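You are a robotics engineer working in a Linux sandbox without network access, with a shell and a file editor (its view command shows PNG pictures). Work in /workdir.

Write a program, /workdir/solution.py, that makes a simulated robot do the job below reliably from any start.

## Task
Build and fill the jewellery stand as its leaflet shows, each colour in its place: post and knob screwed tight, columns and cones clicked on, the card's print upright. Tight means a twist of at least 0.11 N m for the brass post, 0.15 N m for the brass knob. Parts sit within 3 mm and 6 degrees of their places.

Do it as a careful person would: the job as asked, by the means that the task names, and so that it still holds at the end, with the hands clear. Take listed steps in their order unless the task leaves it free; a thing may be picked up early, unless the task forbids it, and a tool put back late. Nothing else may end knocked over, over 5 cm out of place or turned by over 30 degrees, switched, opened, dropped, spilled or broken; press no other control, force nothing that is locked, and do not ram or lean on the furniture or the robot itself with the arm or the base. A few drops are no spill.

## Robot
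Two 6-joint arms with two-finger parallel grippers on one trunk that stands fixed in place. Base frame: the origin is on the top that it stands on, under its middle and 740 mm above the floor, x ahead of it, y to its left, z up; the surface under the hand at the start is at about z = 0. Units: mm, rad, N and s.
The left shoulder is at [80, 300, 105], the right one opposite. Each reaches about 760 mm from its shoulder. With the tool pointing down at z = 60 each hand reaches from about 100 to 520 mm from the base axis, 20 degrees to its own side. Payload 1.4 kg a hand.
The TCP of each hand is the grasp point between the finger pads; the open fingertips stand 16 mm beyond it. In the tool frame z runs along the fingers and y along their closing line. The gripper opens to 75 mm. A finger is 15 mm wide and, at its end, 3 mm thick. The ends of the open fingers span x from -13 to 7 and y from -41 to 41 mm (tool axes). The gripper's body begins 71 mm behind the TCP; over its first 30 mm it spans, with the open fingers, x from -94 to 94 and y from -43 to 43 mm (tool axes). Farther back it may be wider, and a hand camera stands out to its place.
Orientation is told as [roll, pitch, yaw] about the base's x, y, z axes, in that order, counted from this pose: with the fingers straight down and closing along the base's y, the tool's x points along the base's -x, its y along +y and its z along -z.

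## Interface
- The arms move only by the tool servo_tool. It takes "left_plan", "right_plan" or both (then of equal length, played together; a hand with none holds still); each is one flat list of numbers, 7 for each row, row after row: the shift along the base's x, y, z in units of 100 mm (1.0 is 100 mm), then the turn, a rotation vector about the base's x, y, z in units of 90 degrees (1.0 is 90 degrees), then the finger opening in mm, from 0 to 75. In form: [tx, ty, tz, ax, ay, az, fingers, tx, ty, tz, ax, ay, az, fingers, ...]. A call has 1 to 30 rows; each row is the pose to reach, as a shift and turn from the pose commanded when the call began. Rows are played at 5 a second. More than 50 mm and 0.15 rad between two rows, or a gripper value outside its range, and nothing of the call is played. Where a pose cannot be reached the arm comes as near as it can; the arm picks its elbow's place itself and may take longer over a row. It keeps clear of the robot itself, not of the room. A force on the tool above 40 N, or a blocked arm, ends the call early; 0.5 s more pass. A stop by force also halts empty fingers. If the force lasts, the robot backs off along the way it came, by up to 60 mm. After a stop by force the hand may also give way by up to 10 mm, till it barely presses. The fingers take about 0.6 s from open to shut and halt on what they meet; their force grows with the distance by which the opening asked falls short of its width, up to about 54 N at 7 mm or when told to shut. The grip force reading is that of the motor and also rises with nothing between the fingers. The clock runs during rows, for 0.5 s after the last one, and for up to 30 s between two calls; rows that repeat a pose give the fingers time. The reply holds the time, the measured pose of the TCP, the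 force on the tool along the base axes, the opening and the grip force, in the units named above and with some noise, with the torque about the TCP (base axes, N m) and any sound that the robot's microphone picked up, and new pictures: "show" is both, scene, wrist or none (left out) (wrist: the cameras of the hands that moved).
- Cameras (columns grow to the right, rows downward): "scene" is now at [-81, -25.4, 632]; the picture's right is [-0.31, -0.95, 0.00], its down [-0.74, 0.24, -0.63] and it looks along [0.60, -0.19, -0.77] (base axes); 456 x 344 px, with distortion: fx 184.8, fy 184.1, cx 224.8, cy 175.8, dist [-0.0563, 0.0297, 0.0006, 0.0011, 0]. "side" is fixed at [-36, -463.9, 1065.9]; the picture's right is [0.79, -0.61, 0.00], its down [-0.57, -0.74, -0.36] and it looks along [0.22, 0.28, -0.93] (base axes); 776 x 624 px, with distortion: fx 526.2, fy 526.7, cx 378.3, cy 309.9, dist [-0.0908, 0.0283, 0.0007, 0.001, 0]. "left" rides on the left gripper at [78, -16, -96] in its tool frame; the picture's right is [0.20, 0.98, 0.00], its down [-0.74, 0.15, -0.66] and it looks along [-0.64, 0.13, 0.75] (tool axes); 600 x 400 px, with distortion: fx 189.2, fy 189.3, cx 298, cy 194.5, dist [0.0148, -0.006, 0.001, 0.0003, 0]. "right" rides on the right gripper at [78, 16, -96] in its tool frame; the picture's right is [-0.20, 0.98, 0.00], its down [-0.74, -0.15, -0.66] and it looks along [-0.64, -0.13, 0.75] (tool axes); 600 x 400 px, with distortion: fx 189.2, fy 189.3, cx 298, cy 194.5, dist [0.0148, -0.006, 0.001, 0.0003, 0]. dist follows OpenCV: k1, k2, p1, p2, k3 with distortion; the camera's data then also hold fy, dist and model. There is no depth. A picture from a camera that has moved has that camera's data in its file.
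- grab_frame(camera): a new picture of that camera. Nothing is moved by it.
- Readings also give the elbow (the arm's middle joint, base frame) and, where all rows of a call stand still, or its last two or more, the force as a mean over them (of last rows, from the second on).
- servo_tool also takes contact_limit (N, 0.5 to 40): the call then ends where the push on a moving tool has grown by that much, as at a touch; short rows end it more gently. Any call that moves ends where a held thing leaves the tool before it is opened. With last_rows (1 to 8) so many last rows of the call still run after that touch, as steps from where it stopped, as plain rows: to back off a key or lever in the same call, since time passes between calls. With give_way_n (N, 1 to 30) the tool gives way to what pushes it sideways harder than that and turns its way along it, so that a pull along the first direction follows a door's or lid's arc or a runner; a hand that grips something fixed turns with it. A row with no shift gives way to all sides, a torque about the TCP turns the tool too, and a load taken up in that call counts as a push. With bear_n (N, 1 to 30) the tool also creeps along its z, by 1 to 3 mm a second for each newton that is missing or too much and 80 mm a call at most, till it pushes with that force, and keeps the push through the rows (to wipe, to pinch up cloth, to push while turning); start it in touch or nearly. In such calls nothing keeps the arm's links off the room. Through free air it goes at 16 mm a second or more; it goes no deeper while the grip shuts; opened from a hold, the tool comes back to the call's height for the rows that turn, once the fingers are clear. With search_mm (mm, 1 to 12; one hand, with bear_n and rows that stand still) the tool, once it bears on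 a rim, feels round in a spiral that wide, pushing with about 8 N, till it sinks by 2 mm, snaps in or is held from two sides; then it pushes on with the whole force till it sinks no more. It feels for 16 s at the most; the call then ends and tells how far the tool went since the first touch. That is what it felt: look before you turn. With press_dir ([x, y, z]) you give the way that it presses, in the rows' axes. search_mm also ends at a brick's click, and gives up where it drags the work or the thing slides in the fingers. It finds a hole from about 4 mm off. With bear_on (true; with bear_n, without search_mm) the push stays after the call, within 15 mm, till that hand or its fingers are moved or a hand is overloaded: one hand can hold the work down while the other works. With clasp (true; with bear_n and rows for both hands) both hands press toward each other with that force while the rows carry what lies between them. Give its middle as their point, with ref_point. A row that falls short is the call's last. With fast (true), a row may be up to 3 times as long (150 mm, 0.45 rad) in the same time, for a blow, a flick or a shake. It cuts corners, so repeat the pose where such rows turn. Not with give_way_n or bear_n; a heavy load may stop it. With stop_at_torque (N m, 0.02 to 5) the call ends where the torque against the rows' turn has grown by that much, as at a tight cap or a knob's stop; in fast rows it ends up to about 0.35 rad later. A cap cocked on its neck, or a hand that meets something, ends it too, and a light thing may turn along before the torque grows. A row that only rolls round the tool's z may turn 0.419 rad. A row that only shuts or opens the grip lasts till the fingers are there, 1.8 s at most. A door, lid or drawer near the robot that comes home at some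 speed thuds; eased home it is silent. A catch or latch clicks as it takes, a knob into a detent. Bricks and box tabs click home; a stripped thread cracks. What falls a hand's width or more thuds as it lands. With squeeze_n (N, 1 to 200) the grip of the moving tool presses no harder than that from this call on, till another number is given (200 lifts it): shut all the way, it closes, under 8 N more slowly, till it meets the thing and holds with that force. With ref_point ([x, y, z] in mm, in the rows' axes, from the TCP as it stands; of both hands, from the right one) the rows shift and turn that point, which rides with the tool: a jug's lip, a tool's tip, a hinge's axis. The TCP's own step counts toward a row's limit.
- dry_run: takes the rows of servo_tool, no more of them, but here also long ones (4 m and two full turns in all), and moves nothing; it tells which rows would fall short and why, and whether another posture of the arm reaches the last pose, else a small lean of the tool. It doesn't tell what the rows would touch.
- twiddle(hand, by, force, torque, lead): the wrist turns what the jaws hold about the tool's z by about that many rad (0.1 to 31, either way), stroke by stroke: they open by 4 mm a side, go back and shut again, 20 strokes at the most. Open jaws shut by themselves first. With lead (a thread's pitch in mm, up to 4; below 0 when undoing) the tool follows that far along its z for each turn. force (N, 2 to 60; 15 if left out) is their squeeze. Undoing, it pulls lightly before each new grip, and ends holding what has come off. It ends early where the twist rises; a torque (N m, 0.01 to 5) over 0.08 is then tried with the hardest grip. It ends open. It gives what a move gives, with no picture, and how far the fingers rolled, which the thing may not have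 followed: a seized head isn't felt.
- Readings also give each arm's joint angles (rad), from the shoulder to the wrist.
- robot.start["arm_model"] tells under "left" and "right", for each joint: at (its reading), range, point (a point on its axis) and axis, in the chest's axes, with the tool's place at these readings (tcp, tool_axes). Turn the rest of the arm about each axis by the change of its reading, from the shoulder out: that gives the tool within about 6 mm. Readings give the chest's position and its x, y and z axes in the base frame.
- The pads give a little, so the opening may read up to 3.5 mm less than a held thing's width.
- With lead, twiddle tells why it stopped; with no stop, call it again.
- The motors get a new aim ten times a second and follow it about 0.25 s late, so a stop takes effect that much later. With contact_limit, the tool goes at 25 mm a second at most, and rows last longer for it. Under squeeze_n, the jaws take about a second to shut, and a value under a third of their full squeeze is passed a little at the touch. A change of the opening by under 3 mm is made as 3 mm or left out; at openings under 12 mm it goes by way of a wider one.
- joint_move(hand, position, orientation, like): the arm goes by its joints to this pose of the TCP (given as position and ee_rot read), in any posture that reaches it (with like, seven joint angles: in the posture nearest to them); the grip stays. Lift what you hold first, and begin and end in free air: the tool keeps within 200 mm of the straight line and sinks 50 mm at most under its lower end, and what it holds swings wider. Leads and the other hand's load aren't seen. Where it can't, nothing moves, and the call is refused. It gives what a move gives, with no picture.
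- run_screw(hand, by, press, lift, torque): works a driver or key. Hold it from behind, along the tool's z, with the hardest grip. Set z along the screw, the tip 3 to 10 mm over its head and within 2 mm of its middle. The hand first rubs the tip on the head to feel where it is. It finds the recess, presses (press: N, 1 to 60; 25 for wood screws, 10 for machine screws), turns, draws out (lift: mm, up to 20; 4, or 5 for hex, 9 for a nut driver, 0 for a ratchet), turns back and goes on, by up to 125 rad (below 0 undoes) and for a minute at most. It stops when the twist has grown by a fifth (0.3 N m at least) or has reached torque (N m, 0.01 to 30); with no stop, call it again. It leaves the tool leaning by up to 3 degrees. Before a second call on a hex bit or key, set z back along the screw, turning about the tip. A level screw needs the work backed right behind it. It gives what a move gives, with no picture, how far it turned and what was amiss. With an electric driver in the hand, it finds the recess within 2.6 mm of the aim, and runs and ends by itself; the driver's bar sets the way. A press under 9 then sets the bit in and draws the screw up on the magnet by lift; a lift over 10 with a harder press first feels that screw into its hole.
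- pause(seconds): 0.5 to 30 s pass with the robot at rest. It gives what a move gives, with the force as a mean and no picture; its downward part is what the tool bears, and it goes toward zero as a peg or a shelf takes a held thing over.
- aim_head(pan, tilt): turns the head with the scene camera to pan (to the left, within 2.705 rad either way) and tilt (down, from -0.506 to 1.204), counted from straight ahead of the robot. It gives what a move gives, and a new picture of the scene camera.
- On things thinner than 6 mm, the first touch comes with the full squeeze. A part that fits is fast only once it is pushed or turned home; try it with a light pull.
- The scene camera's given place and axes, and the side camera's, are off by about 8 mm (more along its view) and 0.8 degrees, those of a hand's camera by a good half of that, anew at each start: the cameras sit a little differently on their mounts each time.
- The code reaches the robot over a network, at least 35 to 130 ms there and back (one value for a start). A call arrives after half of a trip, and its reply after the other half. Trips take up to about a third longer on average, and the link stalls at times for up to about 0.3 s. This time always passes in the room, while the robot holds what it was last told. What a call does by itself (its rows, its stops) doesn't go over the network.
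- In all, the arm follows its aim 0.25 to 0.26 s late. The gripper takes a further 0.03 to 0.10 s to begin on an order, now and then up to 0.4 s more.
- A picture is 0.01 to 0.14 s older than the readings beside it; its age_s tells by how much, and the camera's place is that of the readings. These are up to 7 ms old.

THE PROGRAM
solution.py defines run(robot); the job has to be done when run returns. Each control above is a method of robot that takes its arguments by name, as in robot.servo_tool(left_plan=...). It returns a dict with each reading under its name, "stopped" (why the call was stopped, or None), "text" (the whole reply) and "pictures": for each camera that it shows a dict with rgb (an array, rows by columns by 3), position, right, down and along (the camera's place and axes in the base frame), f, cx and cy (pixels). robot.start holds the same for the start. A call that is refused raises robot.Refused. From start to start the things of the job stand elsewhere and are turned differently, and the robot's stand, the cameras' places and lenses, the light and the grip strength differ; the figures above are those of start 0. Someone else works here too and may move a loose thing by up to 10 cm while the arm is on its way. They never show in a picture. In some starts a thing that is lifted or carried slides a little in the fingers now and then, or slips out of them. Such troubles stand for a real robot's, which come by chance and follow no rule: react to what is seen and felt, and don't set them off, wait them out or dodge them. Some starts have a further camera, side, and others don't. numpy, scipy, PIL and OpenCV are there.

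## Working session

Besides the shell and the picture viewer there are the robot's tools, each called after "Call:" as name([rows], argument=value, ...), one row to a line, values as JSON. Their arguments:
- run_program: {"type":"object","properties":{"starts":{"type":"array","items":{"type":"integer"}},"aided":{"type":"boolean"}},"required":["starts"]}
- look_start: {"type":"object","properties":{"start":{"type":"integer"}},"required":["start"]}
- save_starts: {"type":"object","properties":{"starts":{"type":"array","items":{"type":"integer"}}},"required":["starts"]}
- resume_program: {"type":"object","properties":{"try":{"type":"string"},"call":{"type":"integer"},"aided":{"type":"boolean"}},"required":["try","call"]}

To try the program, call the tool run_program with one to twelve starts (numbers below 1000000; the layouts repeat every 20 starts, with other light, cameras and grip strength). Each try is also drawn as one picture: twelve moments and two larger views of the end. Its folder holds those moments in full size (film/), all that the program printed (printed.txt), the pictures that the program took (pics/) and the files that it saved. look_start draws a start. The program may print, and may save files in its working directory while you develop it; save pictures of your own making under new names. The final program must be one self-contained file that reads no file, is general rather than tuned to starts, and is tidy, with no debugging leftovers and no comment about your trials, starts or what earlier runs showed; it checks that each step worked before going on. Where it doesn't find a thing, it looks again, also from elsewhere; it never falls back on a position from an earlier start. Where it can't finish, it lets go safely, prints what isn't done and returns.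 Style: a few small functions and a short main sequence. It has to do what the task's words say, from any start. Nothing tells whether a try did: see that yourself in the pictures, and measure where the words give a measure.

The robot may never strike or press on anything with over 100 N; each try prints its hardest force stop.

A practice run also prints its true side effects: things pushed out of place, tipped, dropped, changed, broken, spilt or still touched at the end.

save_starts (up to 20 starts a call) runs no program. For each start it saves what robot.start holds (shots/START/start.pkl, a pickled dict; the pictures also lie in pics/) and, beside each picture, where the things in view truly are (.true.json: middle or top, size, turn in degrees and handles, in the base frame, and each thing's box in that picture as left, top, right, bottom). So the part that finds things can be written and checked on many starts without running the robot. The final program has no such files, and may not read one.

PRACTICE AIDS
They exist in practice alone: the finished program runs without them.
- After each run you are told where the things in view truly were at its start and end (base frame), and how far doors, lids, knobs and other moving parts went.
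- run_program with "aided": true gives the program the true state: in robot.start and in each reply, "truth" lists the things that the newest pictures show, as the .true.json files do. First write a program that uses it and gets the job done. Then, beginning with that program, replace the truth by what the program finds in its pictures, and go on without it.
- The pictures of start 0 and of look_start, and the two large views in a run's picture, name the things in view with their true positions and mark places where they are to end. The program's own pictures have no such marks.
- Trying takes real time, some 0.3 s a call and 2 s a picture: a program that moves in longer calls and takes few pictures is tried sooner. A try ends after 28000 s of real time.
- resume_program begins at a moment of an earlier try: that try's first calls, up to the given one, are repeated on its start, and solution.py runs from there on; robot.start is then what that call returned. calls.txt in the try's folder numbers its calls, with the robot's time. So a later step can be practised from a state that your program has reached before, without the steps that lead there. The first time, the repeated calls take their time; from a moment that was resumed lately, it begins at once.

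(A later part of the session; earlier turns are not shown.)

```bash
cd /workdir; cat src/a_*.py src/b_*.py
```

```text
"""Builds and fills the jewellery stand.

The arms' readings are a few degrees off, so each arm first calibrates itself
against the marble base. Every part is then found, gripped and set down by
fitting its known outline to the pictures of the hand camera.
Lengths are in mm, angles in rad. A pose is (position, rotation matrix).
"""
import contextlib
import functools
import itertools

import cv2
import numpy as np
from scipy.linalg import block_diag
from scipy.spatial.transform import Rotation

UP = np.array([0.0, 0.0, 1.0])
EYE = np.eye(3)
ORIGIN = (np.zeros(3), EYE)


class Trouble(Exception):
    """A step did not work."""


# ---------------------------------------------------------------- geometry

def vec(*values):
    return np.array(values, float)


def unit(v):
    return v / (np.linalg.norm(v, axis=-1, keepdims=True) + 1e-12)


def rot(rotvec):
    return cv2.Rodrigues(np.asarray(rotvec, float))[0]


def rotvec(R):
    return Rotation.from_matrix(R).as_rotvec()


def about(axis, angle):
    """Rotation matrices about coordinate axis 0, 1 or 2, for an angle or an array of them."""
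    c, s = np.cos(angle), np.sin(angle)
    i, j = (axis + 1) % 3, (axis + 2) % 3
    R = np.zeros(np.shape(angle) + (3, 3))
    R[..., axis, axis] = 1
    R[..., i, i], R[..., j, j], R[..., j, i], R[..., i, j] = c, c, s, -s
    return R


def wrap(angle):
    return (angle + np.pi) % (2 * np.pi) - np.pi


def compose(a, b):
    return a[0] + a[1] @ b[0], a[1] @ b[1]


def inverse(a):
    return -a[1].T @ a[0], a[1].T


def apply(pose, points):
    return np.asarray(points, float) @ pose[1].T + pose[0]


def nudged(pose, change):
    """The pose shifted by change[:3] and turned about its own origin by change[3:]."""
    return pose[0] + change[:3], rot(change[3:]) @ pose[1]


def difference(a, b):
    return np.r_[a[0] - b[0], rotvec(a[1] @ b[1].T)]


def slopes(function, size, step=1e-5):
    """Jacobian of a function at the zero vector of this size."""
    at_zero = function(np.zeros(size))
    return np.array([(function(e * step) - at_zero) / step for e in np.eye(size)]).T


def lifted(pose, height):
    return pose[0] + UP * height, pose[1]


def over(pose, rise):
    """From where the hand comes down to this pose, or these: straight, or from the front if it leans far back."""
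    x = pose[1][..., 0]
    return pose[0] + rise * (UP - 0.5 * level(x) * (x[..., 2:] > 0.6)), pose[1]


def level(v):
    return v * [1, 1, 0]


def stacked(poses):
    return tuple(np.array(column) for column in zip(*poses))


def yaw_of(R):
    return np.arctan2(R[1, 0], R[0, 0])


def hand_axes(yaw, lean):
    """Tool axes with the camera behind the fingers as seen along yaw, the fingertips leaning forward."""
    return about(2, yaw) @ about(1, np.pi - np.asarray(lean))


def heading(R):
    """Yaw and lean of tool axes."""
    return np.arctan2(-R[0, 1], R[1, 1]), np.arctan2(-R[2, 0], -R[2, 2])
import pickle #D
np.set_printoptions(precision=1, suppress=True, linewidth=200, legacy='1.25') #D
def say(*a): print(*a, file=open('dbg.txt', 'a')) #D
SC = vec(1, 1, 1, 1e3, 1e3, 1e3) #D
def brief(r, s='right'): return 't%.0f F%s M%s w%.1f f%.0f %s' % (r['time'], r[s+'_force'], r[s+'_moment'], r[s+'_grip_width'], r[s+'_grip_force'], ' '.join(l for l in r['text'].split('\n') if not l.startswith(('left_', 'right_', 'chest', 'head', 'time')) and 'allow a turn' not in l)[:200]) #D
def flat(x): return ('T', x.name, [k for k, v in globals().items() if v is x.shape][:1], x.tint, x.pose) if isinstance(x, Thing) else [flat(y) for y in x] if isinstance(x, list) else x #D
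def keep(tag, view, **k): pickle.dump((tag, view.arm.reply['time'], {**view.picture, 'rgb': cv2.imencode('.png', view.picture['rgb'])[1]}, view.pose, cv2.imencode('.png', np.uint8(view.free))[1], {n: flat(x) for n, x in k.items()}), open('views.pkl', 'ab')) #D

# ---------------------------------------------------------------- the kit

class Lathe:
    """A round part: its profile and that of its bore, each as (radius, height) from the foot up."""

    def __init__(self, profile, bore=()):
        self.profile, self.bore, self.step = np.array(profile, float), np.reshape(bore, (-1, 2)), 1.5
        self.radius, self.height = self.profile.max(0)
        self.walls = np.array([(*a, *b) for a, b in zip(self.profile, self.profile[1:]) if b[1] > a[1]])

    def depth(self, eye, points, grow=0.0):
        """After how many lengths the rays from the eye to the points meet the part (in its own frame); inf if never."""
        (x, y, z), (dx, dy, dz), (r0, z0, r1, z1) = eye, (points - eye + 1e-9).T[..., None], self.walls.T
        slope = (r1 - r0) / (z1 - z0)
        r, dr = r0 + grow + slope * (z - z0), slope * dz
        a, b, c = dx * dx + dy * dy - dr * dr, x * dx + y * dy - r * dr, x * x + y * y - r * r
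        first, last = np.sort([(z0 - z) / dz, (z1 - z) / dz], 0)
        square = b * b - a * c
        side = np.where(square > 0, (-b - np.sqrt(np.abs(square))) / a, np.inf)
        t = np.where((a * first + 2 * b) * first + c <= 0, first, side)
        t = np.where((t >= first) & (t <= last) & (t > 0), t, np.inf).min(1)
        across = (self.bore[:, 1] - z) / dz
        through = (np.hypot(x + across * dx, y + across * dy) <= self.bore[:, 0] - grow).all(1) & bool(self.bore.size)
        return np.where(through, np.inf, t)

    def distance(self, points):
        rho, z = np.hypot(points[..., :1], points[..., 1:2]), points[..., 2:]
        radii, levels = self.profile.T
        aside = np.maximum(rho - np.maximum(radii[1:], radii[:-1]), 0)
        return np.hypot(aside, np.maximum(np.maximum(levels[:-1] - z, z - levels[1:]), 0)).min(-1)

    def balls(self):
        """Small balls (x, y, z, radius) that stand for its surface."""
        a = np.linspace(0, 2 * np.pi, 4 * (2 + int(self.radius / 15)), endpoint=False)
        rims = np.vstack([np.linspace(wall[:2], wall[2:], 2 + int((wall[3] - wall[1]) / 14)) for wall in self.walls])
        return np.vstack([np.c_[r * np.cos(a), r * np.sin(a), z + 0 * a, 0 * a] for r, z in rims])

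    def outline(self, eye, step=1.5):
        """Points of the outline seen from the eye, and their outward normals; but for a bored part's glossy underside."""
        facing, away = np.arctan2(eye[1], eye[0]), np.hypot(eye[0], eye[1])
        points, tangents = [], []
        for r, z in np.vstack([self.profile, self.bore]):
            a = facing + np.linspace(0, 2 * np.pi, max(10 if r > 5 or not self.bore.size else 40, int(2 * np.pi * r / step)), endpoint=False)
            points.append(np.c_[r * np.cos(a), r * np.sin(a), z + 0 * a])
            tangents.append(np.c_[-np.sin(a), np.cos(a), 0 * a])
        for (r0, z0), (r1, z1) in zip(self.profile, self.profile[1:]):
            slope = (r1 - r0) / max(z1 - z0, 1e-6)
            reach, n = r0 + slope * (eye[2] - z0), int((z1 - z0) / step)
            if n and abs(reach) < away:
                z = z0 + (z1 - z0) * (np.arange(n) + 0.5) / n
                r = r0 + slope * (z - z0)
                for a in facing + np.arccos(reach / away) * vec(1, -1):
                    points.append(np.c_[r * np.cos(a), r * np.sin(a), z])
                    tangents.append(np.tile([slope * np.cos(a), slope * np.sin(a), 1], (n, 1)))
        points = np.vstack(points)
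        normals = unit(np.cross(points - eye, np.vstack(tangents)))
        ahead, behind = (self.depth(eye, points + s * normals) < np.inf for s in (0.25, -0.25))
        normals[ahead] *= -1
        mirroring = bool(self.bore.size) & (np.hypot(*points.T[:2]) > max(self.radius - 3.5, 20)) & (normals[:, 2] < -0.3)
        mirroring &= (normals * points)[:, :2].sum(1) > 0
        keep = (ahead != behind) & ~mirroring
        return points[keep], normals[keep]


class Block:
    """A box standing on its foot, with chamfers along its top and bottom."""

    def __init__(self, length, width, low, high, chamfer=0.0):
        self.half, self.low, self.height, self.chamfer = vec(length, width) / 2, low, high, chamfer
        self.radius, self.step = np.linalg.norm(self.half), max(1.5, length / 100)

    def distance(self, points):
        inside = np.clip(points, np.r_[-self.half, self.low], np.r_[self.half, self.height])
        return np.linalg.norm(points - inside, axis=-1)

    def balls(self):
        xs = np.linspace(-self.half[0], self.half[0], 7)
        return np.array(list(itertools.product(xs, [0], np.linspace(self.low, self.height, 4), [self.half[1]])))

    def depth(self, eye, points, grow=0.0):
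        ray = points - eye + 1e-9
        a = (np.r_[-self.half - grow, self.low] - eye) / ray
        b = (np.r_[self.half + grow, self.height + grow] - eye) / ray
        enter, leave = np.minimum(a, b).max(1), np.maximum(a, b).min(1)
        return np.where((enter < leave) & (leave > 0), enter, np.inf)

    def outline(self, eye, step=1.5):
        c, points, normals = self.chamfer, [], []
        for axis, sign in itertools.product((0, 1), (1, -1)):
            out, along, half = sign * EYE[axis], EYE[1 - axis], self.half[axis]
            corners = np.array([(half - c, self.low), (half, self.low + c),
                                (half, self.height - c), (half - c, self.height)])
            d, z = corners[np.argmax((corners[:, 0] - eye @ out) / (eye[2] - corners[:, 1]))]
            end = self.half[1 - axis] - 2 * c - 1
            line = d * out + z * UP + np.arange(-end, end, step)[:, None] * along
            normal = unit(np.cross(line - eye, along))
            points.append(line)
            normals.append(normal * np.sign(normal @ out)[:, None])
        for corner in itertools.product((1, -1), (1, -1)):
            z = np.arange(self.low + c + 1, self.height - c - 1, step)
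            line = np.c_[np.tile(self.half * corner, (len(z), 1)), z]
            normal = unit(np.cross(line - eye, UP))
            normal *= np.sign(normal[:, :2] @ (self.half * corner))[:, None]
            free = self.depth(eye, line + 0.25 * normal) == np.inf
            points.append(line[free])
            normals.append(normal[free])
        return np.vstack(points), np.vstack(normals)


class Jaws:
    """The edges of the fingers that a hand camera sees, in the tool frame."""
    radius, height, step = 60, 0, 1.5
    # from, to, the stretch between them that is used, outward; y counts from the pad
    EDGES = [((7.81, 1.02, 16), (7.98, 6.48, -14.87), (0.15, 0.8, 10), (0, 1, 0)),
             ((7.98, 6.48, -14.87), (8.14, 21.88, -52.25), (0.15, 0.9, 20), (0, 1, 0)),
             ((-5.19, -1.15, 10.54), (-40.49, 1.05, -28.96), (0.2, 1, 20), (0, -1, 0)),
             ((4.8, 0.8, 16), (4.8, 1, 16), (0, 1, 3), (1, 0, 1))]

    def __init__(self, opening):
        self.opening = opening

    def outline(self, eye, step=None):
        points, normals = [], []
        for (a, b, stretch, outward), mirror in itertools.product(self.EDGES, (vec(1, 1, 1), vec(1, -1, 1))):
            a, b = (mirror * (vec(0, self.opening / 2, 0) + end) for end in (a, b))
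            points.append(a + np.linspace(*stretch)[:, None] * (b - a))
            normal = unit(np.cross(points[-1] - eye, b - a))
            normals.append(normal * np.sign(normal @ (mirror * outward))[:, None])
        return np.vstack(points), np.vstack(normals)


TOP = 18.0
SLAB = Block(299.6, 169.6, 2, TOP, 2)
SLOT = Block(67.5, 13.7, 0, 11.4)
BIG_PEG = Lathe([(5.7, 0), (5.7, 17.8), (4, 19.5)])
SMALL_PEG = Lathe([(3.75, 0), (3.75, 7.9)])
STUD = Lathe([(2.95, 0), (2.95, 10.1), (2.6, 10.4)])
POST = Lathe([(10.7, 0), (10.7, 22), (7.35, 22), (7.35, 85.3), (10.55, 85.3), (10.55, 90.3), (2.65, 90.3), (2.65, 104.2)])
DISH = Lathe([(34.1, 0), (34.4, 4), (36.4, 14.2), (35.6, 15.2)], [(4.1, 0), (4.1, 2.3)])
KNOB = Lathe([(7.6, 0), (7.6, 16.8), (11.3, 16.8), (12.35, 19), (12.35, 29.6), (11.5, 30.5)])
COLUMN = Lathe([(24.7, 0), (24.7, 69), (19, 81.5)])
CONE = Lathe([(13.7, 0), (13.7, 10.5), (6.7, 10.5), (6.7, 29), (2.7, 44)])
BANGLE = Lathe([(32.9, 0), (34.2, 3), (35, 8), (34.2, 13), (32.9, 16)], [(29.6, 0), (28.4, 3), (28, 8), (28.4, 13), (29.6, 16)])
RING = Lathe([(10.8, 0), (11.55, 2.5), (11.55, 7.5), (10.8, 10)], [(9.8, 0), (8.1, 2.5), (8.1, 7.5), (9.8, 10)])
CARD = Block(60, 3, 0, 45)
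BOARD = Block(92, 112, 0, 7.5)
LEAFLET = Block(418, 297, 0, 3)
# The tilts at which the parts can rest after a fall, and those from which a search for a leaning part sets out.
TILTS = {POST: [1.57], DISH: [1.4, np.pi], KNOB: [1.4, np.pi], COLUMN: [1.57, np.pi], BANGLE: [1.57], CONE: [1.89], RING: [1.57]}
ASLANT = {POST: [1.3, 1.85], DISH: [0.4, 2.7], KNOB: [0.8, 2.1], COLUMN: [1.1, 2], BANGLE: [0.4], CONE: [1.2, 2.4], RING: [0.7]}

# Places on the base, in its own frame: x to the right, y to the back.
POST_PLACE = vec(0, 40, TOP)
COLUMN_PLACES = [vec(-100, 35, TOP), vec(100, 35, TOP)]
CONE_PLACES = [vec(-110, -50, TOP), vec(-55, -50, TOP), vec(0, -50, TOP)]
CARD_PLACE = vec(95, -55, TOP)


class Thing:
    """A shape of some tint at a pose."""

    def __init__(self, name, shape, tint, position=(0, 0, 0), axes=EYE):
        self.name, self.shape, self.tint = name, shape, tint
        self.pose = (np.array(position, float), axes)

    def at(self, pose):
        return Thing(self.name, self.shape, self.tint, *pose)

    def carried(self, frame):
        """This thing, given in a frame, as it stands where that frame is given."""
        return self.at(compose(frame, self.pose))

    def outline(self, eye, step=1.5):
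        points, normals = self.shape.outline(apply(inverse(self.pose), eye), step)
        return apply(self.pose, points), normals @ self.pose[1].T

    def depth(self, eye, points):
        back = inverse(self.pose)
        return self.shape.depth(apply(back, eye), apply(back, points), 1.2)

    def may_hide(self, eye, other):
        """A quick test whether the two can overlap as seen from the eye."""
        rays = [t.middle - eye for t in (self, other)]
        sizes = [np.hypot(t.shape.radius, t.shape.height / 2) + 3 for t in (self, other)]
        wide = sum(np.arcsin(min(1, size / np.linalg.norm(ray))) for size, ray in zip(sizes, rays))
        return np.arccos(min(1, unit(rays[0]) @ unit(rays[1]))) < wide

    def distance(self, points):
        return self.shape.distance(apply(inverse(self.pose), points))

    @property
    def balls(self):
        balls = self.shape.balls()
        return np.c_[apply(self.pose, balls[:, :3]), balls[:, 3]]

    @property
    def top(self):
        return self.balls[:, 2].max()

    @property
    def bottom(self):
        return self.balls[:, 2].min()

    @property
    def middle(self):
        return apply(self.pose, UP * self.shape.height / 2)

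    @property
    def tilt(self):
        return np.arccos(np.clip(self.pose[1][2, 2], -1, 1))

    @property
    def fallen(self):
        return self.tilt > 0.25

    def doubt(self, sideways, upward, tilt, turn):
        """The covariance of its pose, if its middle may be shifted and it may be turned about that by so much."""
        lever = np.eye(6)
        lever[:3, 3:] = np.cross(EYE, self.pose[0] - self.middle).T
        return lever @ spread(sideways, sideways, upward, tilt, tilt, turn) @ lever.T

    def resting(self, tilt, floor):
        """This thing at a tilt on a floor of this height."""
        tilted = self.at((np.zeros(3), about(1, tilt)))
        return self.at(lifted(tilted.pose, floor - tilted.bottom))


class Part:
    """A loose thing, or several that stand together, and where it was last seen."""

    def __init__(self, *pieces, pose=None):
        self.pieces, self.pose, self.found = list(pieces), pose, pose is not None
        self.handled, self.dropped, self.phantoms = False, False, []

    def piece(self, name):
        return next((piece for piece in self.pieces if piece.name == name), None)

    def things(self):
        return [piece.carried(self.pose) for piece in self.pieces] if self.pose else []

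    def lose(self):
        self.found, self.dropped = False, self.handled
        self.phantoms.append(self.pose[0])


def bare_base():
    """The pieces of the empty base, in its own frame."""
    pegs = [(BIG_PEG, p) for p in COLUMN_PLACES] + [(SMALL_PEG, p) for p in CONE_PLACES] + [(STUD, POST_PLACE)]
    return [Thing("slab", SLAB, "light"), Thing("slot", SLOT, "brass", CARD_PLACE)] + [
        Thing("peg", shape, "brass", place) for shape, place in pegs]


def kit():
    """The loose parts, the more telling ones first."""
    holder = Part(Thing("holder", BOARD, "wood"), Thing("post", POST, "brass", (0, 31, 8)),
                  Thing("card", CARD, "light", (0, -35, 8)))
    things = [Thing("column", COLUMN, "black")] * 2 + [Thing("dish", DISH, "mint")] + [Thing("cone", CONE, "black")] * 3
    things += [Thing(tint + " bangle", BANGLE, tint) for tint in ("red", "blue", "yellow", "green", "purple")]
    things += [Thing("white bangle", BANGLE, "light"), Thing("knob", KNOB, "brass"), Thing("gold ring", RING, "brass"),
               Thing("pink ring", RING, "pink"), Thing("teal ring", RING, "teal")]
    return [holder] + [Part(thing) for thing in things]
```

```bash
cd /workdir; cat src/c_*.py
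```

```text
# ---------------------------------------------------------------- pictures

# tint: (hue, half width of its hues, least saturation)
HUES = {"brass": (38, 20, 0.3), "wood": (38, 20, 0.5), "red": (0, 14, 0.5), "yellow": (45, 16, 0.5), "green": (130, 30, 0.3),
        "blue": (220, 24, 0.35), "purple": (282, 28, 0.3), "pink": (342, 18, 0.33),
        "teal": (172, 30, 0.15)}
# Where shadows mislead, ratios tell more: the weights of the logarithms of red, green and blue, and the least that counts.
RATIOS = {"brass": (vec(0.9, 0.9, -1.8), 0.36), "teal": (vec(-4, 4, 0), -1.5), "mint": (vec(-9, 9, 0), -3)}

# One finger and the gripper's body as convex pieces, in the tool frame; y counts from the pad.
FINGER = [[(6, 0, 16), (6, 2.5, 16), (-8, 0, 14), (-8, 2.5, 14), (8, 0, -15), (8, 6.5, -15), (-30, 0, -15)],
          [(8, 0, -15), (8, 6.5, -15), (-30, 0, -15), (8, 0, -62), (8, 22, -52), (8, 23, -66),
           (-72, 0, -62), (-72, 23, -62)]]
# The mix of red, green and blue that rises most cleanly outward across the edge of a tint.
CHANNELS = {"brass": vec(-0.5, -0.2, 1), "wood": vec(0, 0, 1)}
EDGE_NOISE = 0.7    # pixels by which single edge points scatter
HALO = 0.2          # pixels by which blur makes a whole thing look larger or smaller
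BODY = list(itertools.product((7, -80), (-62, 62), (-60, -85)))


def ramp(x, low, high):
    return np.clip((x - low) / (high - low), 0, 1)


def sample(image, pixels):
    flat = np.ascontiguousarray(pixels.reshape(-1, 2), np.float32)
    padded = np.resize(flat, (-(-len(flat) // 1024) + 1, 1024, 2)) if len(flat) else np.zeros((1, 1, 2), "f")
    values = cv2.remap(image, padded, None, cv2.INTER_LINEAR, borderMode=cv2.BORDER_REPLICATE)
    return values.reshape((-1,) + image.shape[2:])[:len(flat)].reshape(pixels.shape[:-1] + image.shape[2:])


class View:
    """A picture, the pose of its camera, and which of its pixels the hand itself hides."""

    def __init__(self, picture, pose=None):
        given = np.array([picture["right"], picture["down"], picture["along"]]).T
        self.picture, self.pose = picture, pose or (np.array(picture["position"]), rot(rotvec(given)))
        self.rgb = picture["rgb"].astype(np.float32)
        self.free = np.zeros(self.rgb.shape[:2], np.float32)
        self.free[3:-3, 3:-3] = 1
        self.maps = {}

    def pixels(self, local):
        """Pixels of points given in the camera's frame."""
        p = self.picture
        k1, k2, p1, p2 = p["dist"][:4]
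        depth = np.maximum(local[..., 2], 1e-3)
        x, y = local[..., 0] / depth, local[..., 1] / depth
        r2 = np.minimum(x * x + y * y, 4.5)
        k = 1 + k1 * r2 + k2 * r2 * r2
        u = p["f"] * (x * k + 2 * p1 * x * y + p2 * (r2 + 2 * x * x)) + p["cx"]
        v = p["fy"] * (y * k + p1 * (r2 + 2 * y * y) + 2 * p2 * x * y) + p["cy"]
        return np.where(local[..., 2:] > 10, np.clip(np.stack([u, v], -1), -3000, 3000), -3000)

    def project(self, points, pose=None):
        position, axes = pose or self.pose
        return self.pixels((points - position) @ axes)

    def trace(self, points, normals):
        """Pixels of outline points, and the outline's outward directions there."""
        pixels = self.project(points)
        along = self.project(points + 0.1 * unit(np.cross(normals, points - self.pose[0]))) - pixels
        across = unit(along[:, ::-1] * [1, -1])
        outward = self.project(points + 0.1 * normals) - pixels
        return pixels, across * np.sign((across * outward).sum(1))[:, None]

    def hide_hand(self, mount, opening, margin):
        pieces = [np.array(BODY, float)]
        pieces += [(np.array(piece) + [0, opening / 2, 0]) * [1, s, 1] for piece in FINGER for s in (1, -1)]
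        hidden = np.zeros(self.free.shape, np.uint8)
        for piece in pieces:
            cv2.fillConvexPoly(hidden, cv2.convexHull(np.round(self.project(piece, mount)).astype(np.int32)), 1)
        disc = cv2.getStructuringElement(cv2.MORPH_ELLIPSE, (2 * margin + 1,) * 2)
        self.free[cv2.dilate(hidden, disc) > 0] = 0

    def balanced(self):
        """The smoothed picture with the colour cast of the grey surfaces taken out."""
        rgb = cv2.GaussianBlur(self.rgb, (0, 0), 0.6)
        high, low = rgb.max(2), rgb.min(2)
        grey = (high - low < 0.3 * high) & (high > 90) & (high < 235)
        cast = np.median(rgb[grey], 0) if grey.sum() > 500 else np.ones(3, np.float32)
        return rgb * (cast.mean() / cast)

    def likeness(self, tint):
        """A map that steps up by about 1 where a thing of this tint begins."""
        if tint not in self.maps:
            hue, saturation, value = cv2.split(cv2.cvtColor(self.balanced, cv2.COLOR_RGB2HSV))
            if tint in HUES:
                middle, width, least = HUES[tint]
                off = np.abs((hue - middle + 180) % 360 - 180)
                like = ramp(-off, -width - 8, -width) * ramp(saturation, 0.6 * least, 1.2 * least) * ramp(value, 12, 28)
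            elif tint == "mint":
                like = ramp(-saturation * (hue > 90), -0.5, -0.4)
            elif tint == "light":
                like = 4.0 * np.log(value + 15) - 3 * ramp(saturation, 0.3, 0.5)
            elif tint == "black":
                like = -2.0 * np.log(np.minimum(value, 125) + 8)
            else:
                like = -3.0 * np.log(value + 15)
            if tint in RATIOS:
                weights, least = RATIOS[tint]
                like = np.clip(np.log(self.balanced + 10) @ weights - max(least, 0), min(least, 0), 2 * like)
            self.maps[tint] = like.astype(np.float32)
        return self.maps[tint]

    def contrast(self, tint, pixels, outward, gap):
        """How well the picture shows an edge of this tint within gap pixels: from 0 to 1, 0 where hidden."""
        if (tint, gap) not in self.maps:
            self.maps[tint, gap] = cv2.GaussianBlur(self.likeness(tint), (0, 0), 0.4 * gap)
        like = self.maps[tint, gap]
        inner, outer = pixels - gap * outward, pixels + gap * outward
        step = np.clip(sample(like, inner) - sample(like, outer), -0.3, 1)
        return step * sample(self.free, inner) * sample(self.free, outer)

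    def edges(self, tint, pixels, outward, reach):
        """The nearest edges of this tint across an outline: their pixels, and weights from 0 to 1."""
        offsets = np.arange(-reach - 2, reach + 2.1, 0.5)
        line = pixels[:, None] + offsets[:, None] * outward[:, None]
        sideways = 0.8 * outward[:, None, ::-1] * [1, -1]
        rgb, like = (sum(sample(image, line + k * sideways) for k in (-1, 0, 1)) / 3
                     for image in (self.rgb, self.likeness(tint)))
        change = 0.6 * (rgb[:, 6:-2] - rgb[:, 2:-6]) + 0.4 * (rgb[:, 7:-1] - rgb[:, 1:-7])
        strength = change @ CHANNELS[tint] if tint in CHANNELS else np.linalg.norm(change, axis=2)
        step = np.minimum(np.maximum(like[:, :-8], like[:, 2:-6]) - like[:, 8:], 1)
        peak = np.zeros(strength.shape, bool)
        peak[:, 1:-1] = (strength[:, 1:-1] >= strength[:, :-2]) & (strength[:, 1:-1] > strength[:, 2:])
        offsets = offsets[4:-4]
        quality = peak * ramp(step, 0.15, 0.6) * ramp(strength, 3, 12)
        score = quality * np.sqrt(np.abs(strength)) * np.exp(-0.8 * (offsets / reach) ** 2)
        rows, best = np.arange(len(pixels)), np.clip(score.argmax(1), 1, len(offsets) - 2)
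        before, top, after = (strength[rows, best + k] for k in (-1, 0, 1))
        shift = offsets[best] + 0.25 * np.clip((after - before) / np.maximum(2 * top - before - after, 1e-6), -1, 1)
        found = pixels + shift[:, None] * outward
        return found, quality[rows, best] * (sample(self.free, found) > 0.9)


def open_outline(view, thing, others=(), step=1.5):
    """The part of a thing's outline that is in the picture, neither hidden nor set off against its own tint."""
    eye = view.pose[0]
    points, normals = thing.outline(eye, step)
    nearest, alike = np.full(len(points), np.inf), np.zeros(len(points), bool)
    for other in others:
        if other is not thing and other.may_hide(eye, thing):
            depth = other.depth(eye, points)
            alike[depth < nearest] = other.tint == thing.tint
            nearest = np.minimum(nearest, depth)
    keep = (sample(view.free, view.project(points)) > 0.9) & (nearest > 0.98) & ~alike
    return points[keep], normals[keep]


def spread(*sigmas):
    return np.diag(np.square(sigmas))


def seek(view, pieces, pose, doubt, gaps=(6, 4, 2.5, 1.5), trials=1200):
    """Random search, within the covariance doubt, for the change of pose that shows the pieces best."""
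    root, best, rng = np.linalg.cholesky(doubt), np.zeros(6), np.random.default_rng(0)
    for stage, gap in enumerate(gaps):
        now = nudged(pose, best)
        changes = rng.normal(size=(trials, 6)) @ root.T * 0.45 ** stage
        changes[0], score = 0, 0
        turns = about(2, changes[:, 5]) @ about(1, changes[:, 4]) @ about(0, changes[:, 3])
        for piece in pieces:
            points, normals = piece.carried(now).outline(view.pose[0], max(2, piece.shape.radius / 12))
            moved = (points - now[0]) @ turns.transpose(0, 2, 1) + now[0] + changes[:, None, :3]
            step = view.contrast(piece.tint, view.project(moved), view.trace(points, normals)[1], gap)
            score = score + step.sum(1) / np.sqrt(len(points) + 1)
        best = difference(nudged(now, changes[np.argmax(score)]), pose)
    return best


class Fit:
    """Lays the outlines of pieces, given in the frame pose, onto the edges of a picture.

    doubt is the covariance of pose. The result has the new pose, its change and its doubt, and for
    each piece how many of its points were open to view and how many of them match.
    """

    def __init__(self, view, pieces, pose, doubt, others=(), reaches=(5, 3, 2), start=None):
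        state = np.r_[np.zeros(6) if start is None else start, np.zeros(len(pieces))]
        prior = block_diag(np.linalg.inv(doubt), np.eye(len(pieces)) / HALO ** 2)
        for reach in reaches:
            self.pose = nudged(pose, state[:6])
            things, rows = [piece.carried(self.pose) for piece in pieces], []
            for thing in things:
                points, normals = open_outline(view, thing, things + list(others), thing.shape.step)
                pixels, outward = view.trace(points, normals)
                rows.append((points, outward) + view.edges(thing.tint, pixels, outward, reach))
            points, outward, found, weights = (np.concatenate(column) for column in zip(*rows))
            local = apply(inverse(self.pose), points)
            push = np.stack([((view.project(points + 0.01 * e) - view.project(points)) * outward).sum(1)
                             for e in EYE], 1) / 0.01
            counts = [len(row[0]) for row in rows]
            J = np.c_[push, np.cross(points - self.pose[0], push), np.repeat(np.eye(len(pieces)), counts, 0)]
            for _ in range(4):
                miss = ((view.project(apply(self.pose, local)) - found) * outward).sum(1) + J[:, 6:] @ state[6:]
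                w = weights / (1 + (4 * miss / reach) ** 2) / EDGE_NOISE ** 2
                posterior = np.linalg.inv(J.T @ (J * w[:, None]) + prior)
                state = state - posterior @ (J.T @ (w * miss) + prior @ state)
                self.change, self.doubt, self.pose = state[:6], posterior[:6, :6], nudged(pose, state[:6])
        self.halo = state[6:] #D
        matches = np.split((np.abs(miss) < 0.9) & (weights > 0.3), np.cumsum(counts)[:-1])
        self.open, self.matched = np.array(counts), np.array([m.sum() for m in matches])
        self.share = self.matched.sum() / max(self.open.sum(), 1)
        pixels_a_point = pieces[0].shape.step * view.picture["f"] / np.linalg.norm(self.pose[0] - view.pose[0])
        self.evidence = (self.matched.sum() - 0.5 * self.open.sum()) * pixels_a_point


def locate(view, pieces, pose, doubt, others=()):
    """The best of fits that begin at the pose, where a search around it ends, and nearer and farther than those."""
    fit = Fit(view, pieces, pose, doubt, others)
    ray = np.r_[unit(pose[0] - view.pose[0]), 0, 0, 0]
    ray /= np.sqrt(ray @ np.linalg.solve(doubt, ray))
    for shift in (None, 1.2, -1.2):
        if fit.share < 0.9:
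            start = seek(view, pieces, pose, doubt) if shift is None else fit.change + shift * ray
            other = Fit(view, pieces, pose, doubt, others, start=start, reaches=(5, 3, 2) if shift is None else (2, 2, 2))
            fit = other if other.matched.sum() > 1.04 * fit.matched.sum() + 2 else fit
    return fit


def share_in_view(view, thing, others):
    return len(open_outline(view, thing, others)[0]) / max(len(thing.outline(view.pose[0])[0]), 1)


def scan(view, thing, low, high, yaws=(0,), count=4):
    """The likeliest poses of a thing that stands between two corners on the table."""
    fine = float(np.clip(thing.shape.radius / 9, 2.5, 8))
    offsets = np.array([(x, y, 0) for x in np.arange(-7.5, 8) * fine for y in np.arange(-7.5, 8) * fine])
    found, like, eye = [], view.likeness(thing.tint), view.pose[0]
    for x, y in itertools.product(*(np.arange(a + 8 * fine, b + 8 * fine, 16 * fine) for a, b in zip(low, high))):
        middle = vec(x, y, thing.pose[0][2])
        pixels = view.project(level(middle) + offsets * 1.3 + UP * thing.middle[2])
        free = sample(view.free, pixels) > 0.9
        if free.mean() < 0.2 or np.linalg.norm(middle - eye) > 2.5 * eye[2] + 100:
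            continue
        if thing.tint != "light" and np.ptp(sample(like, pixels[free])) < 0.3:
            continue
        for yaw in yaws:
            pose = (middle - about(2, yaw) @ level(thing.middle), about(2, yaw) @ thing.pose[1])
            points, normals = thing.at(pose).outline(eye, max(3, thing.shape.radius / 7))
            steps = view.contrast(thing.tint, view.project(points + offsets[:, None]), view.trace(points, normals)[1], 1.6)
            scores = steps.mean(1)
            found.append((scores.max(), (pose[0] + offsets[scores.argmax()], pose[1])))
    best = []
    for score, pose in sorted(found, key=lambda f: -f[0]):
        if score > 0.12 and all(np.linalg.norm(pose[0] - other[0]) > thing.shape.radius / 2 for other in best):
            best.append(pose)
    return best[:count]
```

```bash
cd /workdir; cat src/d_*.py src/e_*.py
```

```text
# ---------------------------------------------------------------- the arms

JOINT_RANGE = np.array([(-2.5, 2.5), (-1.536, 2.06), (0.035, 3.054), (-1.536, 1.536), (-1.536, 1.536), (-2.06, 2.06)])
STIFFNESS = vec(80, 80, 80, 10, 10, 10) * 1000    # of the joints, in N mm a rad
TOUCH, YIELD = 3.5, 1.0    # N that tell a touch from the joints' friction, and mm by which the readings go on at it
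UPPER_ARM, FOREARM, FOREARM_ANGLE = 264.0, np.hypot(60, 245), np.arctan2(60, 245)
WRIST, TCP = 74.0, vec(44, 0, 166.2)
# An arm's errors: offset and play of each joint, sag of three joints, shift and turn of the tool.
ARM_ERRORS = np.r_[[0] * 6, -0.0027, 0, 0, -0.001, -0.0015, -0.003, [0] * 9]
ARM_DOUBT = np.r_[[0.025] * 6, 0.001, 0.0015, 0.0015, 0.002, 0.002, 0.004, 0.006, 0.006, 0.015, [1.5] * 3, [0.005] * 3]


def forward(q):
    """Pose of the TCP from the arm's foot, for one set of joint angles or an array of them."""
    q1, q2, q3, q4, q5, q6 = np.moveaxis(q, -1, 0)
    links = [(UPPER_ARM, q2), (FOREARM, q2 + q3 - FOREARM_ANGLE), (WRIST, q2 + q3 + q4)]
    out, up = 20 + sum(n * np.sin(a) for n, a in links), 105 + sum(n * np.cos(a) for n, a in links)
    R = about(2, q1) @ about(1, q2 + q3 + q4) @ about(0, q5) @ about(2, q6)
    return np.stack([out * np.cos(q1), out * np.sin(q1), up], -1) + R @ TCP, R


def backward(position, R):
    """Joint angles for a pose from the arm's foot, or for an array of poses; nan where it is too far."""
    x, y, z = np.moveaxis(position - R @ TCP, -1, 0)
    q1 = np.arctan2(y, x)
    M = about(2, -q1) @ R
    pitch = np.arctan2(M[..., 0, 2], M[..., 2, 2]) % (2 * np.pi)
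    out, up = np.hypot(x, y) - 20 - WRIST * np.sin(pitch), z - 105 - WRIST * np.cos(pitch)
    cosine = (out ** 2 + up ** 2 - UPPER_ARM ** 2 - FOREARM ** 2) / (2 * UPPER_ARM * FOREARM)
    bend = np.arccos(np.where(np.abs(cosine) < 1, cosine, np.nan))
    q2 = np.arctan2(out, up) - np.arctan2(FOREARM * np.sin(bend), UPPER_ARM + FOREARM * np.cos(bend))
    q3 = bend + FOREARM_ANGLE
    q5, q6 = -np.arcsin(np.clip(M[..., 1, 2], -1, 1)), np.arctan2(M[..., 1, 0], M[..., 1, 1])
    return np.stack([q1, q2, q3, pitch - q2 - q3, q5, q6], -1)


def leeway(q):
    """How far joint angles are from the nearest limit or a stretched elbow; below 0 where out of reach."""
    room = np.minimum(q - JOINT_RANGE[:, 0], JOINT_RANGE[:, 1] - q).min(-1)
    return np.nan_to_num(np.minimum(room, (q[..., 2] - FOREARM_ANGLE - 0.3) / 3), nan=-1)


def friction(q):
    """How far each joint stays behind its aim."""
    return vec(6.3, 7 + 0.03 * np.hypot(*forward(q)[0][:2]), 13.5, 11.5, 9.3, 10) / 1000


def joint_errors(q, sense, errors):
    """What is to be added to the readings q; sense tells which way each joint last moved."""
    elbow, forearm, hand = (np.sin(q[..., 1:n].sum(-1)) for n in (2, 3, 4))
    zero = 0 * elbow
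    sag = np.stack([zero, errors[12] * (elbow + forearm - 1), errors[13] * (forearm - 1), errors[14] * hand, zero, zero], -1)
    return errors[:6] + errors[6:12] * sense + sag


def spaced(aims, pace, count=None):
    """Aims along the way through these, at most pace mm and a small turn apart; or so many of them."""
    fine = np.vstack([aims[0]] + [np.linspace(a, b, 25)[1:] for a, b in zip(aims, aims[1:])])
    positions, axes = forward(fine)
    turns = np.linalg.norm(np.diff(axes, axis=0), axis=(1, 2)) / np.sqrt(2)
    length = np.cumsum(np.maximum(np.linalg.norm(np.diff(positions, axis=0), axis=1) / pace, turns / 0.125) + 1e-9)
    marks = np.linspace(0, length[-1], 1 + (count or 1 + int(length[-1])))[1:]
    return list(np.array([np.interp(marks, np.r_[0, length], joint) for joint in fine.T]).T)


class Arm:
    """One arm: where it truly is, and moves that allow for its errors and its friction."""

    def __init__(self, robot, side):
        self.robot, self.side = robot, side
        self.foot = vec(60, 300 if side == "left" else -300, 0)
        self.errors, self.opening, self.clicks = ARM_ERRORS, 75, 0
        self.held = self.gripped = None    # the thing in the tool frame: as last seen, and as it was taken
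        self.note(robot.start)
        self.aim, self.bias = self.q.copy(), np.zeros(6)
        self.mount = compose(inverse(self.read_pose), View(robot.start["pictures"][side]).pose)

    def note(self, reply):
        roll, pitch, yaw = reply[self.side + "_ee_rot"]
        R = about(2, yaw) @ about(1, pitch) @ about(0, roll) @ about(1, np.pi)
        self.read_pose = (np.array(reply[self.side + "_position"], float), R)
        self.q = backward(self.read_pose[0] - self.foot, R)
        self.width, self.reply = reply[self.side + "_grip_width"], reply
        self.clicks += "snap" in reply["text"]
        return reply

    @property
    def sense(self):
        return np.clip((self.aim - self.bias - self.q) / 0.008, -1, 1)

    def pose_at(self, q, sense=0.0, errors=None):
        """The tool's true pose at these readings."""
        errors = self.errors if errors is None else errors
        position, R = forward(q + joint_errors(q, sense, errors))
        return self.foot + position + R @ errors[15:18], R @ rot(errors[18:])

    @property
    def pose(self):
        return self.pose_at(self.q, self.sense)

    @property
    def angles(self):
        """The readings without the joints' play."""
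        return self.q + self.errors[6:12] * self.sense

    def joints_for(self, pose):
        """The angles at which the tool truly has this pose, or these poses."""
        R = pose[1] @ rot(self.errors[18:]).T
        q = backward(pose[0] - self.foot - R @ self.errors[15:18], R)
        return q - joint_errors(q, 0, self.errors)

    def plan(self, aims):
        steps = [difference(forward(aim), forward(self.aim)) for aim in aims]
        rows = [np.r_[step[:3] / 100, step[3:] / (np.pi / 2), self.opening] for step in steps]
        return {self.side + "_plan": np.concatenate(rows).tolist()}

    def can_go(self, corners, beyond):
        """Whether the robot finds this way, and then these readings, within reach and clear of itself."""
        aims = spaced([self.aim] + corners, 40, 30 - len(beyond)) + list(beyond)
        return not np.isnan(aims).any() and "short" not in self.robot.dry_run(**self.plan(aims))["text"]

    def send(self, aims, pace=40.0, rest=1, **options):
        """Plays these aims of the joints as rows, at pace mm a row at most."""
        rows = spaced([self.aim] + aims, pace) + [aims[-1]] * rest
        while rows:
            now, rows = rows[:30], rows[30:]
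            wanted = {key: value for key, value in options.items() if key != "show" or not rows}
            reply = self.note(self.robot.servo_tool(**self.plan(now), **wanted))
            self.aim = now[-1]
            if reply["stopped"] or "out of reach" in reply["text"]:
                say("  STOP", brief(reply, self.side)) #D
                self.forget_aim()
                if "torque" in str(reply["stopped"]):
                    break
                if reply["stopped"] or len(rows) > rest or np.abs(aims[-1] - self.q).max() > 0.08:
                    raise Trouble(reply["stopped"] or "the arm fell short")
                break
        return reply

    def forget_aim(self):
        """After the robot has changed the aim by itself, puts the aim where the arm is."""
        position, orientation, like = (self.reply[self.side + key] for key in ("_position", "_ee_rot", "_joint angles"))
        self.aim = self.q
        with contextlib.suppress(self.robot.Refused):
            self.note(self.robot.joint_move(hand=self.side, position=position, orientation=orientation, like=like))

    def follow(self, path, touch=False, **options):
        """Goes through these readings, each joint's aim ahead by its friction; in free air it learns what is left."""
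        aims, at, way = [self.aim], self.angles, np.zeros(6)
        start = np.array([self.aim, self.q]) #D
        for q in path:
            moves = np.abs(q - at) > 0.002
            way, at = np.where(moves, np.sign(q - at), way), np.where(moves, q, at)
            aims.append(np.where(moves, q + self.bias + way * (friction(q) - self.errors[6:12]), aims[-1]))
        reply = self.send(aims[1:], **options)
        pickle.dump((self.side, touch, self.aim is aims[-1], start, np.array(path[-2:]), way, at, aims[-1], self.q, self.angles, self.bias, options.get("pace", 40), self.held.name if self.held else ""), open("moves.pkl", "ab")) #D
        if not touch and self.aim is aims[-1]:
            self.bias = np.clip(self.bias + 0.6 * np.abs(way) * (at - self.angles), -0.03, 0.03)
        return reply

    def line(self, pose, step=8.0):
        """Readings along the straight way to a pose."""
        change = difference(pose, self.pose)
        count = 1 + int(max(np.linalg.norm(change[:3]) / step, np.linalg.norm(change[3:]) / 0.08))
        poses = [nudged(self.pose, change * k / count) for k in range(1, count + 1)]
        path = self.joints_for(stacked(poses))
        if leeway(path).min() < -0.02:
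            raise Trouble("a pose is out of reach")
        return path

    def slide(self, pose, **options):
        return self.follow(self.line(pose), **options)

    def miss(self, pose, point=(0, 0, 0)):
        """How far a point of the tool is from where it would be at this pose."""
        return apply(self.pose, point) - apply(pose, point)

    def settle(self, pose, point=(0, 0, 0), within=0.9):
        """Corrects the tool's place till a point of it is where it would be at this pose."""
        for i in range(5):
            if np.linalg.norm(self.miss(pose, point) * [1, 1, 0.5]) < within:
                break
            self.slide(pose)
        say("  settled", i, self.miss(pose, point), self.bias * 1000) #D

    def sink(self, pose, heights, point=(0, 0, 0), give=4.0):
        """Lowers a point of the tool through these heights above a pose, till it is held up by more than give mm.

        Returns the height at which it touches.
        """
        reached = np.inf
        for height in heights:
            self.slide(lifted(pose, height), pace=5, touch=True)
            before, reached = reached, self.miss(pose, point)[2]
            say("    sink %.1f %.1f" % (height, reached), self.reply[self.side + "_force"]) #D
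            if reached > max(before - 1, height + give) and self.reply[self.side + "_force"][2] > TOUCH:
                break
        return reached + YIELD

    def straining(self, q, point=(0, 0, 0), force=0.0, torque=0.0):
        """The aim that, at these readings, presses a point of the tool down (N) and twists it clockwise (N m)."""
        def work(change):
            moved = forward(q + change)
            return -force * apply(moved, point)[2] - 1000 * torque * difference(moved, forward(q))[5]

        return q + self.bias + slopes(work, 6) / STIFFNESS

    def exert(self, q, **load):
        return self.send([self.straining(q, **load)], pace=6, rest=3)

    def relax(self, **options):
        return self.send([self.q + self.bias], **options)

    def grip(self, opening, **options):
        self.opening = opening
        return self.send([self.aim], rest=3, **options)

    def balls(self, opening=None):
        """Balls (x, y, z, radius) that stand for the hand and what it holds, in the tool frame."""
        balls = [(x, y, -81, 10) for x in np.linspace(-84, -3, 5) for y in (-33, 0, 33)]
        balls += [(x, y, -97, 20) for x in (-74, -44, -13) for y in (-23, 23)]
        balls += [(-44, 0, z, 38) for z in (-125, -165, -205)] + [(30, 0, -108, 16), (78, self.mount[0][1], -103, 25)]
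        for z, count in ((14, 2), (5, 3), (-6, 4), (-18, 5), (-31, 5), (-44, 6), (-57, 6)):
            r = np.interp(-z, (-16, 15, 52), (2.5, 6.5, 22)) / 2
            y = (self.opening if opening is None else opening) / 2 + r
            balls += [(x, s * y, z, r) for x in np.linspace(7 - r, 1.1 * z - 25.6 + r, count) for s in (1, -1)]
        return np.array(balls, float)

    def view(self):
        """The hand camera's picture in the last reply, or a new one."""
        pictures = self.reply["pictures"] or self.robot.grab_frame(camera=self.side)["pictures"]
        view = View(pictures[self.side], compose(self.pose, self.mount))
        view.hide_hand(self.mount, self.width, 4)
        view.arm, view.q, view.sense = self, self.q, self.sense
        return view

    def camera_at(self, view, errors=None):
        return compose(self.pose_at(view.q, view.sense, errors), self.mount)

    def fit_mount(self, views):
        """Finds where the camera sits on the hand from how the open fingers show in these views."""
        jaws, doubt = [Thing("jaws", Jaws(self.width), "dark")], spread(3, 3, 3, 0.005, 0.005, 0.005)
        bare = [View(view.picture, self.mount) for view in views]
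        start = np.median([seek(view, jaws, ORIGIN, doubt, (3, 2, 1.5)) for view in bare], 0)
        fits = [Fit(view, jaws, ORIGIN, doubt, reaches=(3, 2, 2), start=start) for view in bare]
        change = np.average([fit.change for fit in fits], 0, [fit.share ** 4 + 1e-9 for fit in fits])
        self.mount = compose(inverse(nudged(ORIGIN, change)), self.mount)
        for view in views:
            view.hide_hand(self.mount, self.width, 4)


class Gauge:
    """A Kalman filter over the base's place and the errors of both arms, fed with the hand cameras' pictures."""

    def __init__(self, arms):
        self.arms, self.base = arms, None
        self.doubt = spread(0, 0, 0, *ARM_DOUBT, *ARM_DOUBT)

    def guess_base(self, pose):
        self.base, self.doubt[:3], self.doubt[:, :3] = pose, 0, 0
        self.doubt[:3, :3] = spread(15, 15, 0.03)

    def changed(self, change):
        base = nudged(self.base, vec(change[0], change[1], 0, 0, 0, change[2]))
        return base, {arm: arm.errors + part for arm, part in zip(self.arms, np.split(change[3:], 2))}

    def measure(self, view, pieces, others=(), landmark=None):
        """Fits the base in a view, or else pieces that stand about at the pose landmark, and learns from it.

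        Returns their pose as this view shows it, or None.
        """
        arm, pose = view.arm, landmark or self.base
        camera = view.pose = arm.camera_at(view)

        def apparent(change):
            base, errors = self.changed(change[6:])
            true = nudged(arm.camera_at(view, errors[arm]), change[:6])
            return difference(compose(compose(camera, inverse(true)), landmark or base), pose)

        self.doubt[:3, :3] += spread(0.3, 0.3, 0.0015)
        shake, H = np.split(slopes(apparent, 6 + len(self.doubt)), [6], axis=1)
        doubt = H @ self.doubt @ H.T + shake @ spread(0.7, 0.7, 0.7, 0.003, 0.003, 0.003) @ shake.T
        if landmark:
            doubt += spread(3, 3, 3, 0.05, 0.05, 0.05)
        fit = Fit(view, pieces, pose, doubt, others) if np.trace(doubt[:3, :3]) < 5 ** 2 else None
        if not fit or fit.share < 0.6:
            other = Fit(view, pieces, pose, doubt, others, start=seek(view, pieces, pose, doubt))
            fit = fit if fit and other.matched.sum() < 1.1 * fit.matched.sum() else other
        say("  gauge", pieces[0].name, self.convincing(fit, doubt), fit.matched.sum(), fit.open.sum(), fit.change * SC) #D
        if not self.convincing(fit, doubt):
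            keep("gauge", view, pieces=pieces, pose=pose, doubt=doubt, others=others) #D
            return None
        gain = self.doubt @ H.T @ np.linalg.inv(doubt)
        self.doubt = self.doubt - gain @ (doubt - fit.doubt) @ gain.T
        self.base, errors = self.changed(gain @ fit.change)
        for each in self.arms:
            each.errors = errors[each]
        view.pose = arm.camera_at(view)
        return compose(compose(view.pose, inverse(camera)), fit.pose)

    @staticmethod
    def convincing(fit, doubt):
        """Whether enough of the first piece and of the others match; an unlikely change has to match better."""
        if fit.matched[0] < 18 or (len(fit.matched) > 1 and fit.matched[1:].sum() < 25):
            return False
        surprise = fit.change @ np.linalg.solve(doubt, fit.change)
        return surprise < 60 and fit.share > (0.3 if surprise < 20 and np.trace(doubt[:3, :3]) < 5 ** 2 else 0.45)


# ---------------------------------------------------------------- ways through the air

def clearance(poses, balls, things, floor=0.0):
    """For each pose, the least gap between the balls that it carries and the things or the table; 40 at most."""
    centres = poses[0][:, None] + balls[:, :3] @ poses[1].transpose(0, 2, 1)
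    radii = np.broadcast_to(balls[:, 3], centres.shape[:2])
    gaps = np.minimum(centres[..., 2] - radii - floor, 40)
    for thing in things:
        size = np.hypot(thing.shape.radius, thing.shape.height / 2) + 40 + radii
        near = ((centres - thing.middle) ** 2).sum(-1) < size ** 2
        if near.any():
            gaps[near] = np.minimum(gaps[near], thing.distance(centres[near]) - radii[near])
    return gaps.min(1)


def raised(arm, pose, height):
    """Readings for the pose lifted to a height; it leans out and draws in as much as that takes."""
    out, radius = unit(level(pose[0] - arm.foot)), np.linalg.norm(level(pose[0] - arm.foot))
    options = sorted(itertools.product(np.arange(0, 1.2, 0.07), np.linspace(0, 1, 6)), key=sum)
    poses = [(arm.foot + out * max(radius + pull * (260 - radius), 190) + UP * max(pose[0][2], height),
              rot(-tilt * np.cross(UP, out)) @ pose[1]) for tilt, pull in options]
    q = arm.joints_for(stacked(poses))
    return q[np.argmax(np.minimum(leeway(q), 0.06))]


def route(arm, goal, things, ceiling):
    """The corners of a low way to the goal that passes over the ceiling, and how much room it lacks among the things."""
    balls = np.vstack([arm.balls(), arm.held.balls]) if arm.held else arm.balls()
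    best = None, np.inf
    for height in ceiling + balls[:, 2].max() + np.arange(0, 250, 40):
        corners = [raised(arm, pose, height) for pose in (arm.pose, goal) if pose[0][2] < height]
        corners = [arm.q] + corners + [arm.joints_for(goal)]
        if np.isnan(corners).any():
            continue
        poses = arm.pose_at(np.array([arm.q] + spaced(corners, 8)))
        gaps = clearance(poses, balls, things)
        gone = np.r_[0, np.cumsum(np.linalg.norm(np.diff(poses[0], axis=0), axis=1))]
        wanted = np.minimum(np.minimum(gaps[0] + 0.15 * gone, gaps[-1] + 0.15 * (gone[-1] - gone)), 25)
        lack = (wanted - gaps).max() + 1000 * (gaps.min() < 0.3 * min(gaps[0], gaps[-1]) - 2)
        if lack < best[1] - 2:
            best = corners[1:], lack
        if lack < 2:
            break
    return best


def viewpoints(arm, target, things, turn, lean, height):
    """Free tool poses with the target in clear view of the camera, those most like the one described first."""
    options = np.array(list(itertools.product(np.arange(-4, 5) * 0.3, np.arange(-4, 5) * 0.13, np.arange(-3, 4) * 25)))
    options = options[np.argsort(((options / [0.6, 0.2, 50]) ** 2).sum(1))] + [turn, lean, height]
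    yaws, leans, heights = options[:, 0] + np.arctan2(*(target - arm.foot)[1::-1]), options[:, 1], options[:, 2]
    back = (heights - target[2]) * np.tan(np.minimum(leans, 0.9) + 0.33)
    R = hand_axes(yaws, leans)
    positions = np.c_[target[0] - back * np.cos(yaws), target[1] - back * np.sin(yaws), heights] - R @ arm.mount[0]
    usable = leeway(arm.joints_for((positions, R))) > 0.06
    balls = np.vstack([arm.balls(), arm.held.balls]) if arm.held else arm.balls()
    return (pose for pose in zip(positions[usable], R[usable]) if clearance(stacked([pose]), balls, things)[0] > 25)


def stance_costs(arm, poses, rise, opening, things):
    """What speaks against each of these tool poses when it is come to from rise above; 100 rules it out."""
    poses = stacked(poses)
    low, high = (arm.joints_for(over(poses, height)) for height in (0, rise))
    room = np.minimum(leeway(low), leeway(high))
    gaps = np.min([clearance(over(poses, height), arm.balls(opening), things, -100)
                   for height in np.linspace(0, rise, 4)], 0)
    return (0.5 * np.nan_to_num(low[:, 5]) ** 2 + 0.03 * np.maximum(18 - gaps, 0) ** 2 + 100 * (gaps < 1)
            + 30 * np.maximum(0.14 - room, 0) + 100 * (room < 0.04))


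def ranked(poses, costs):
    return [poses[i] for i in np.argsort(costs) if costs[i] < 100]
```

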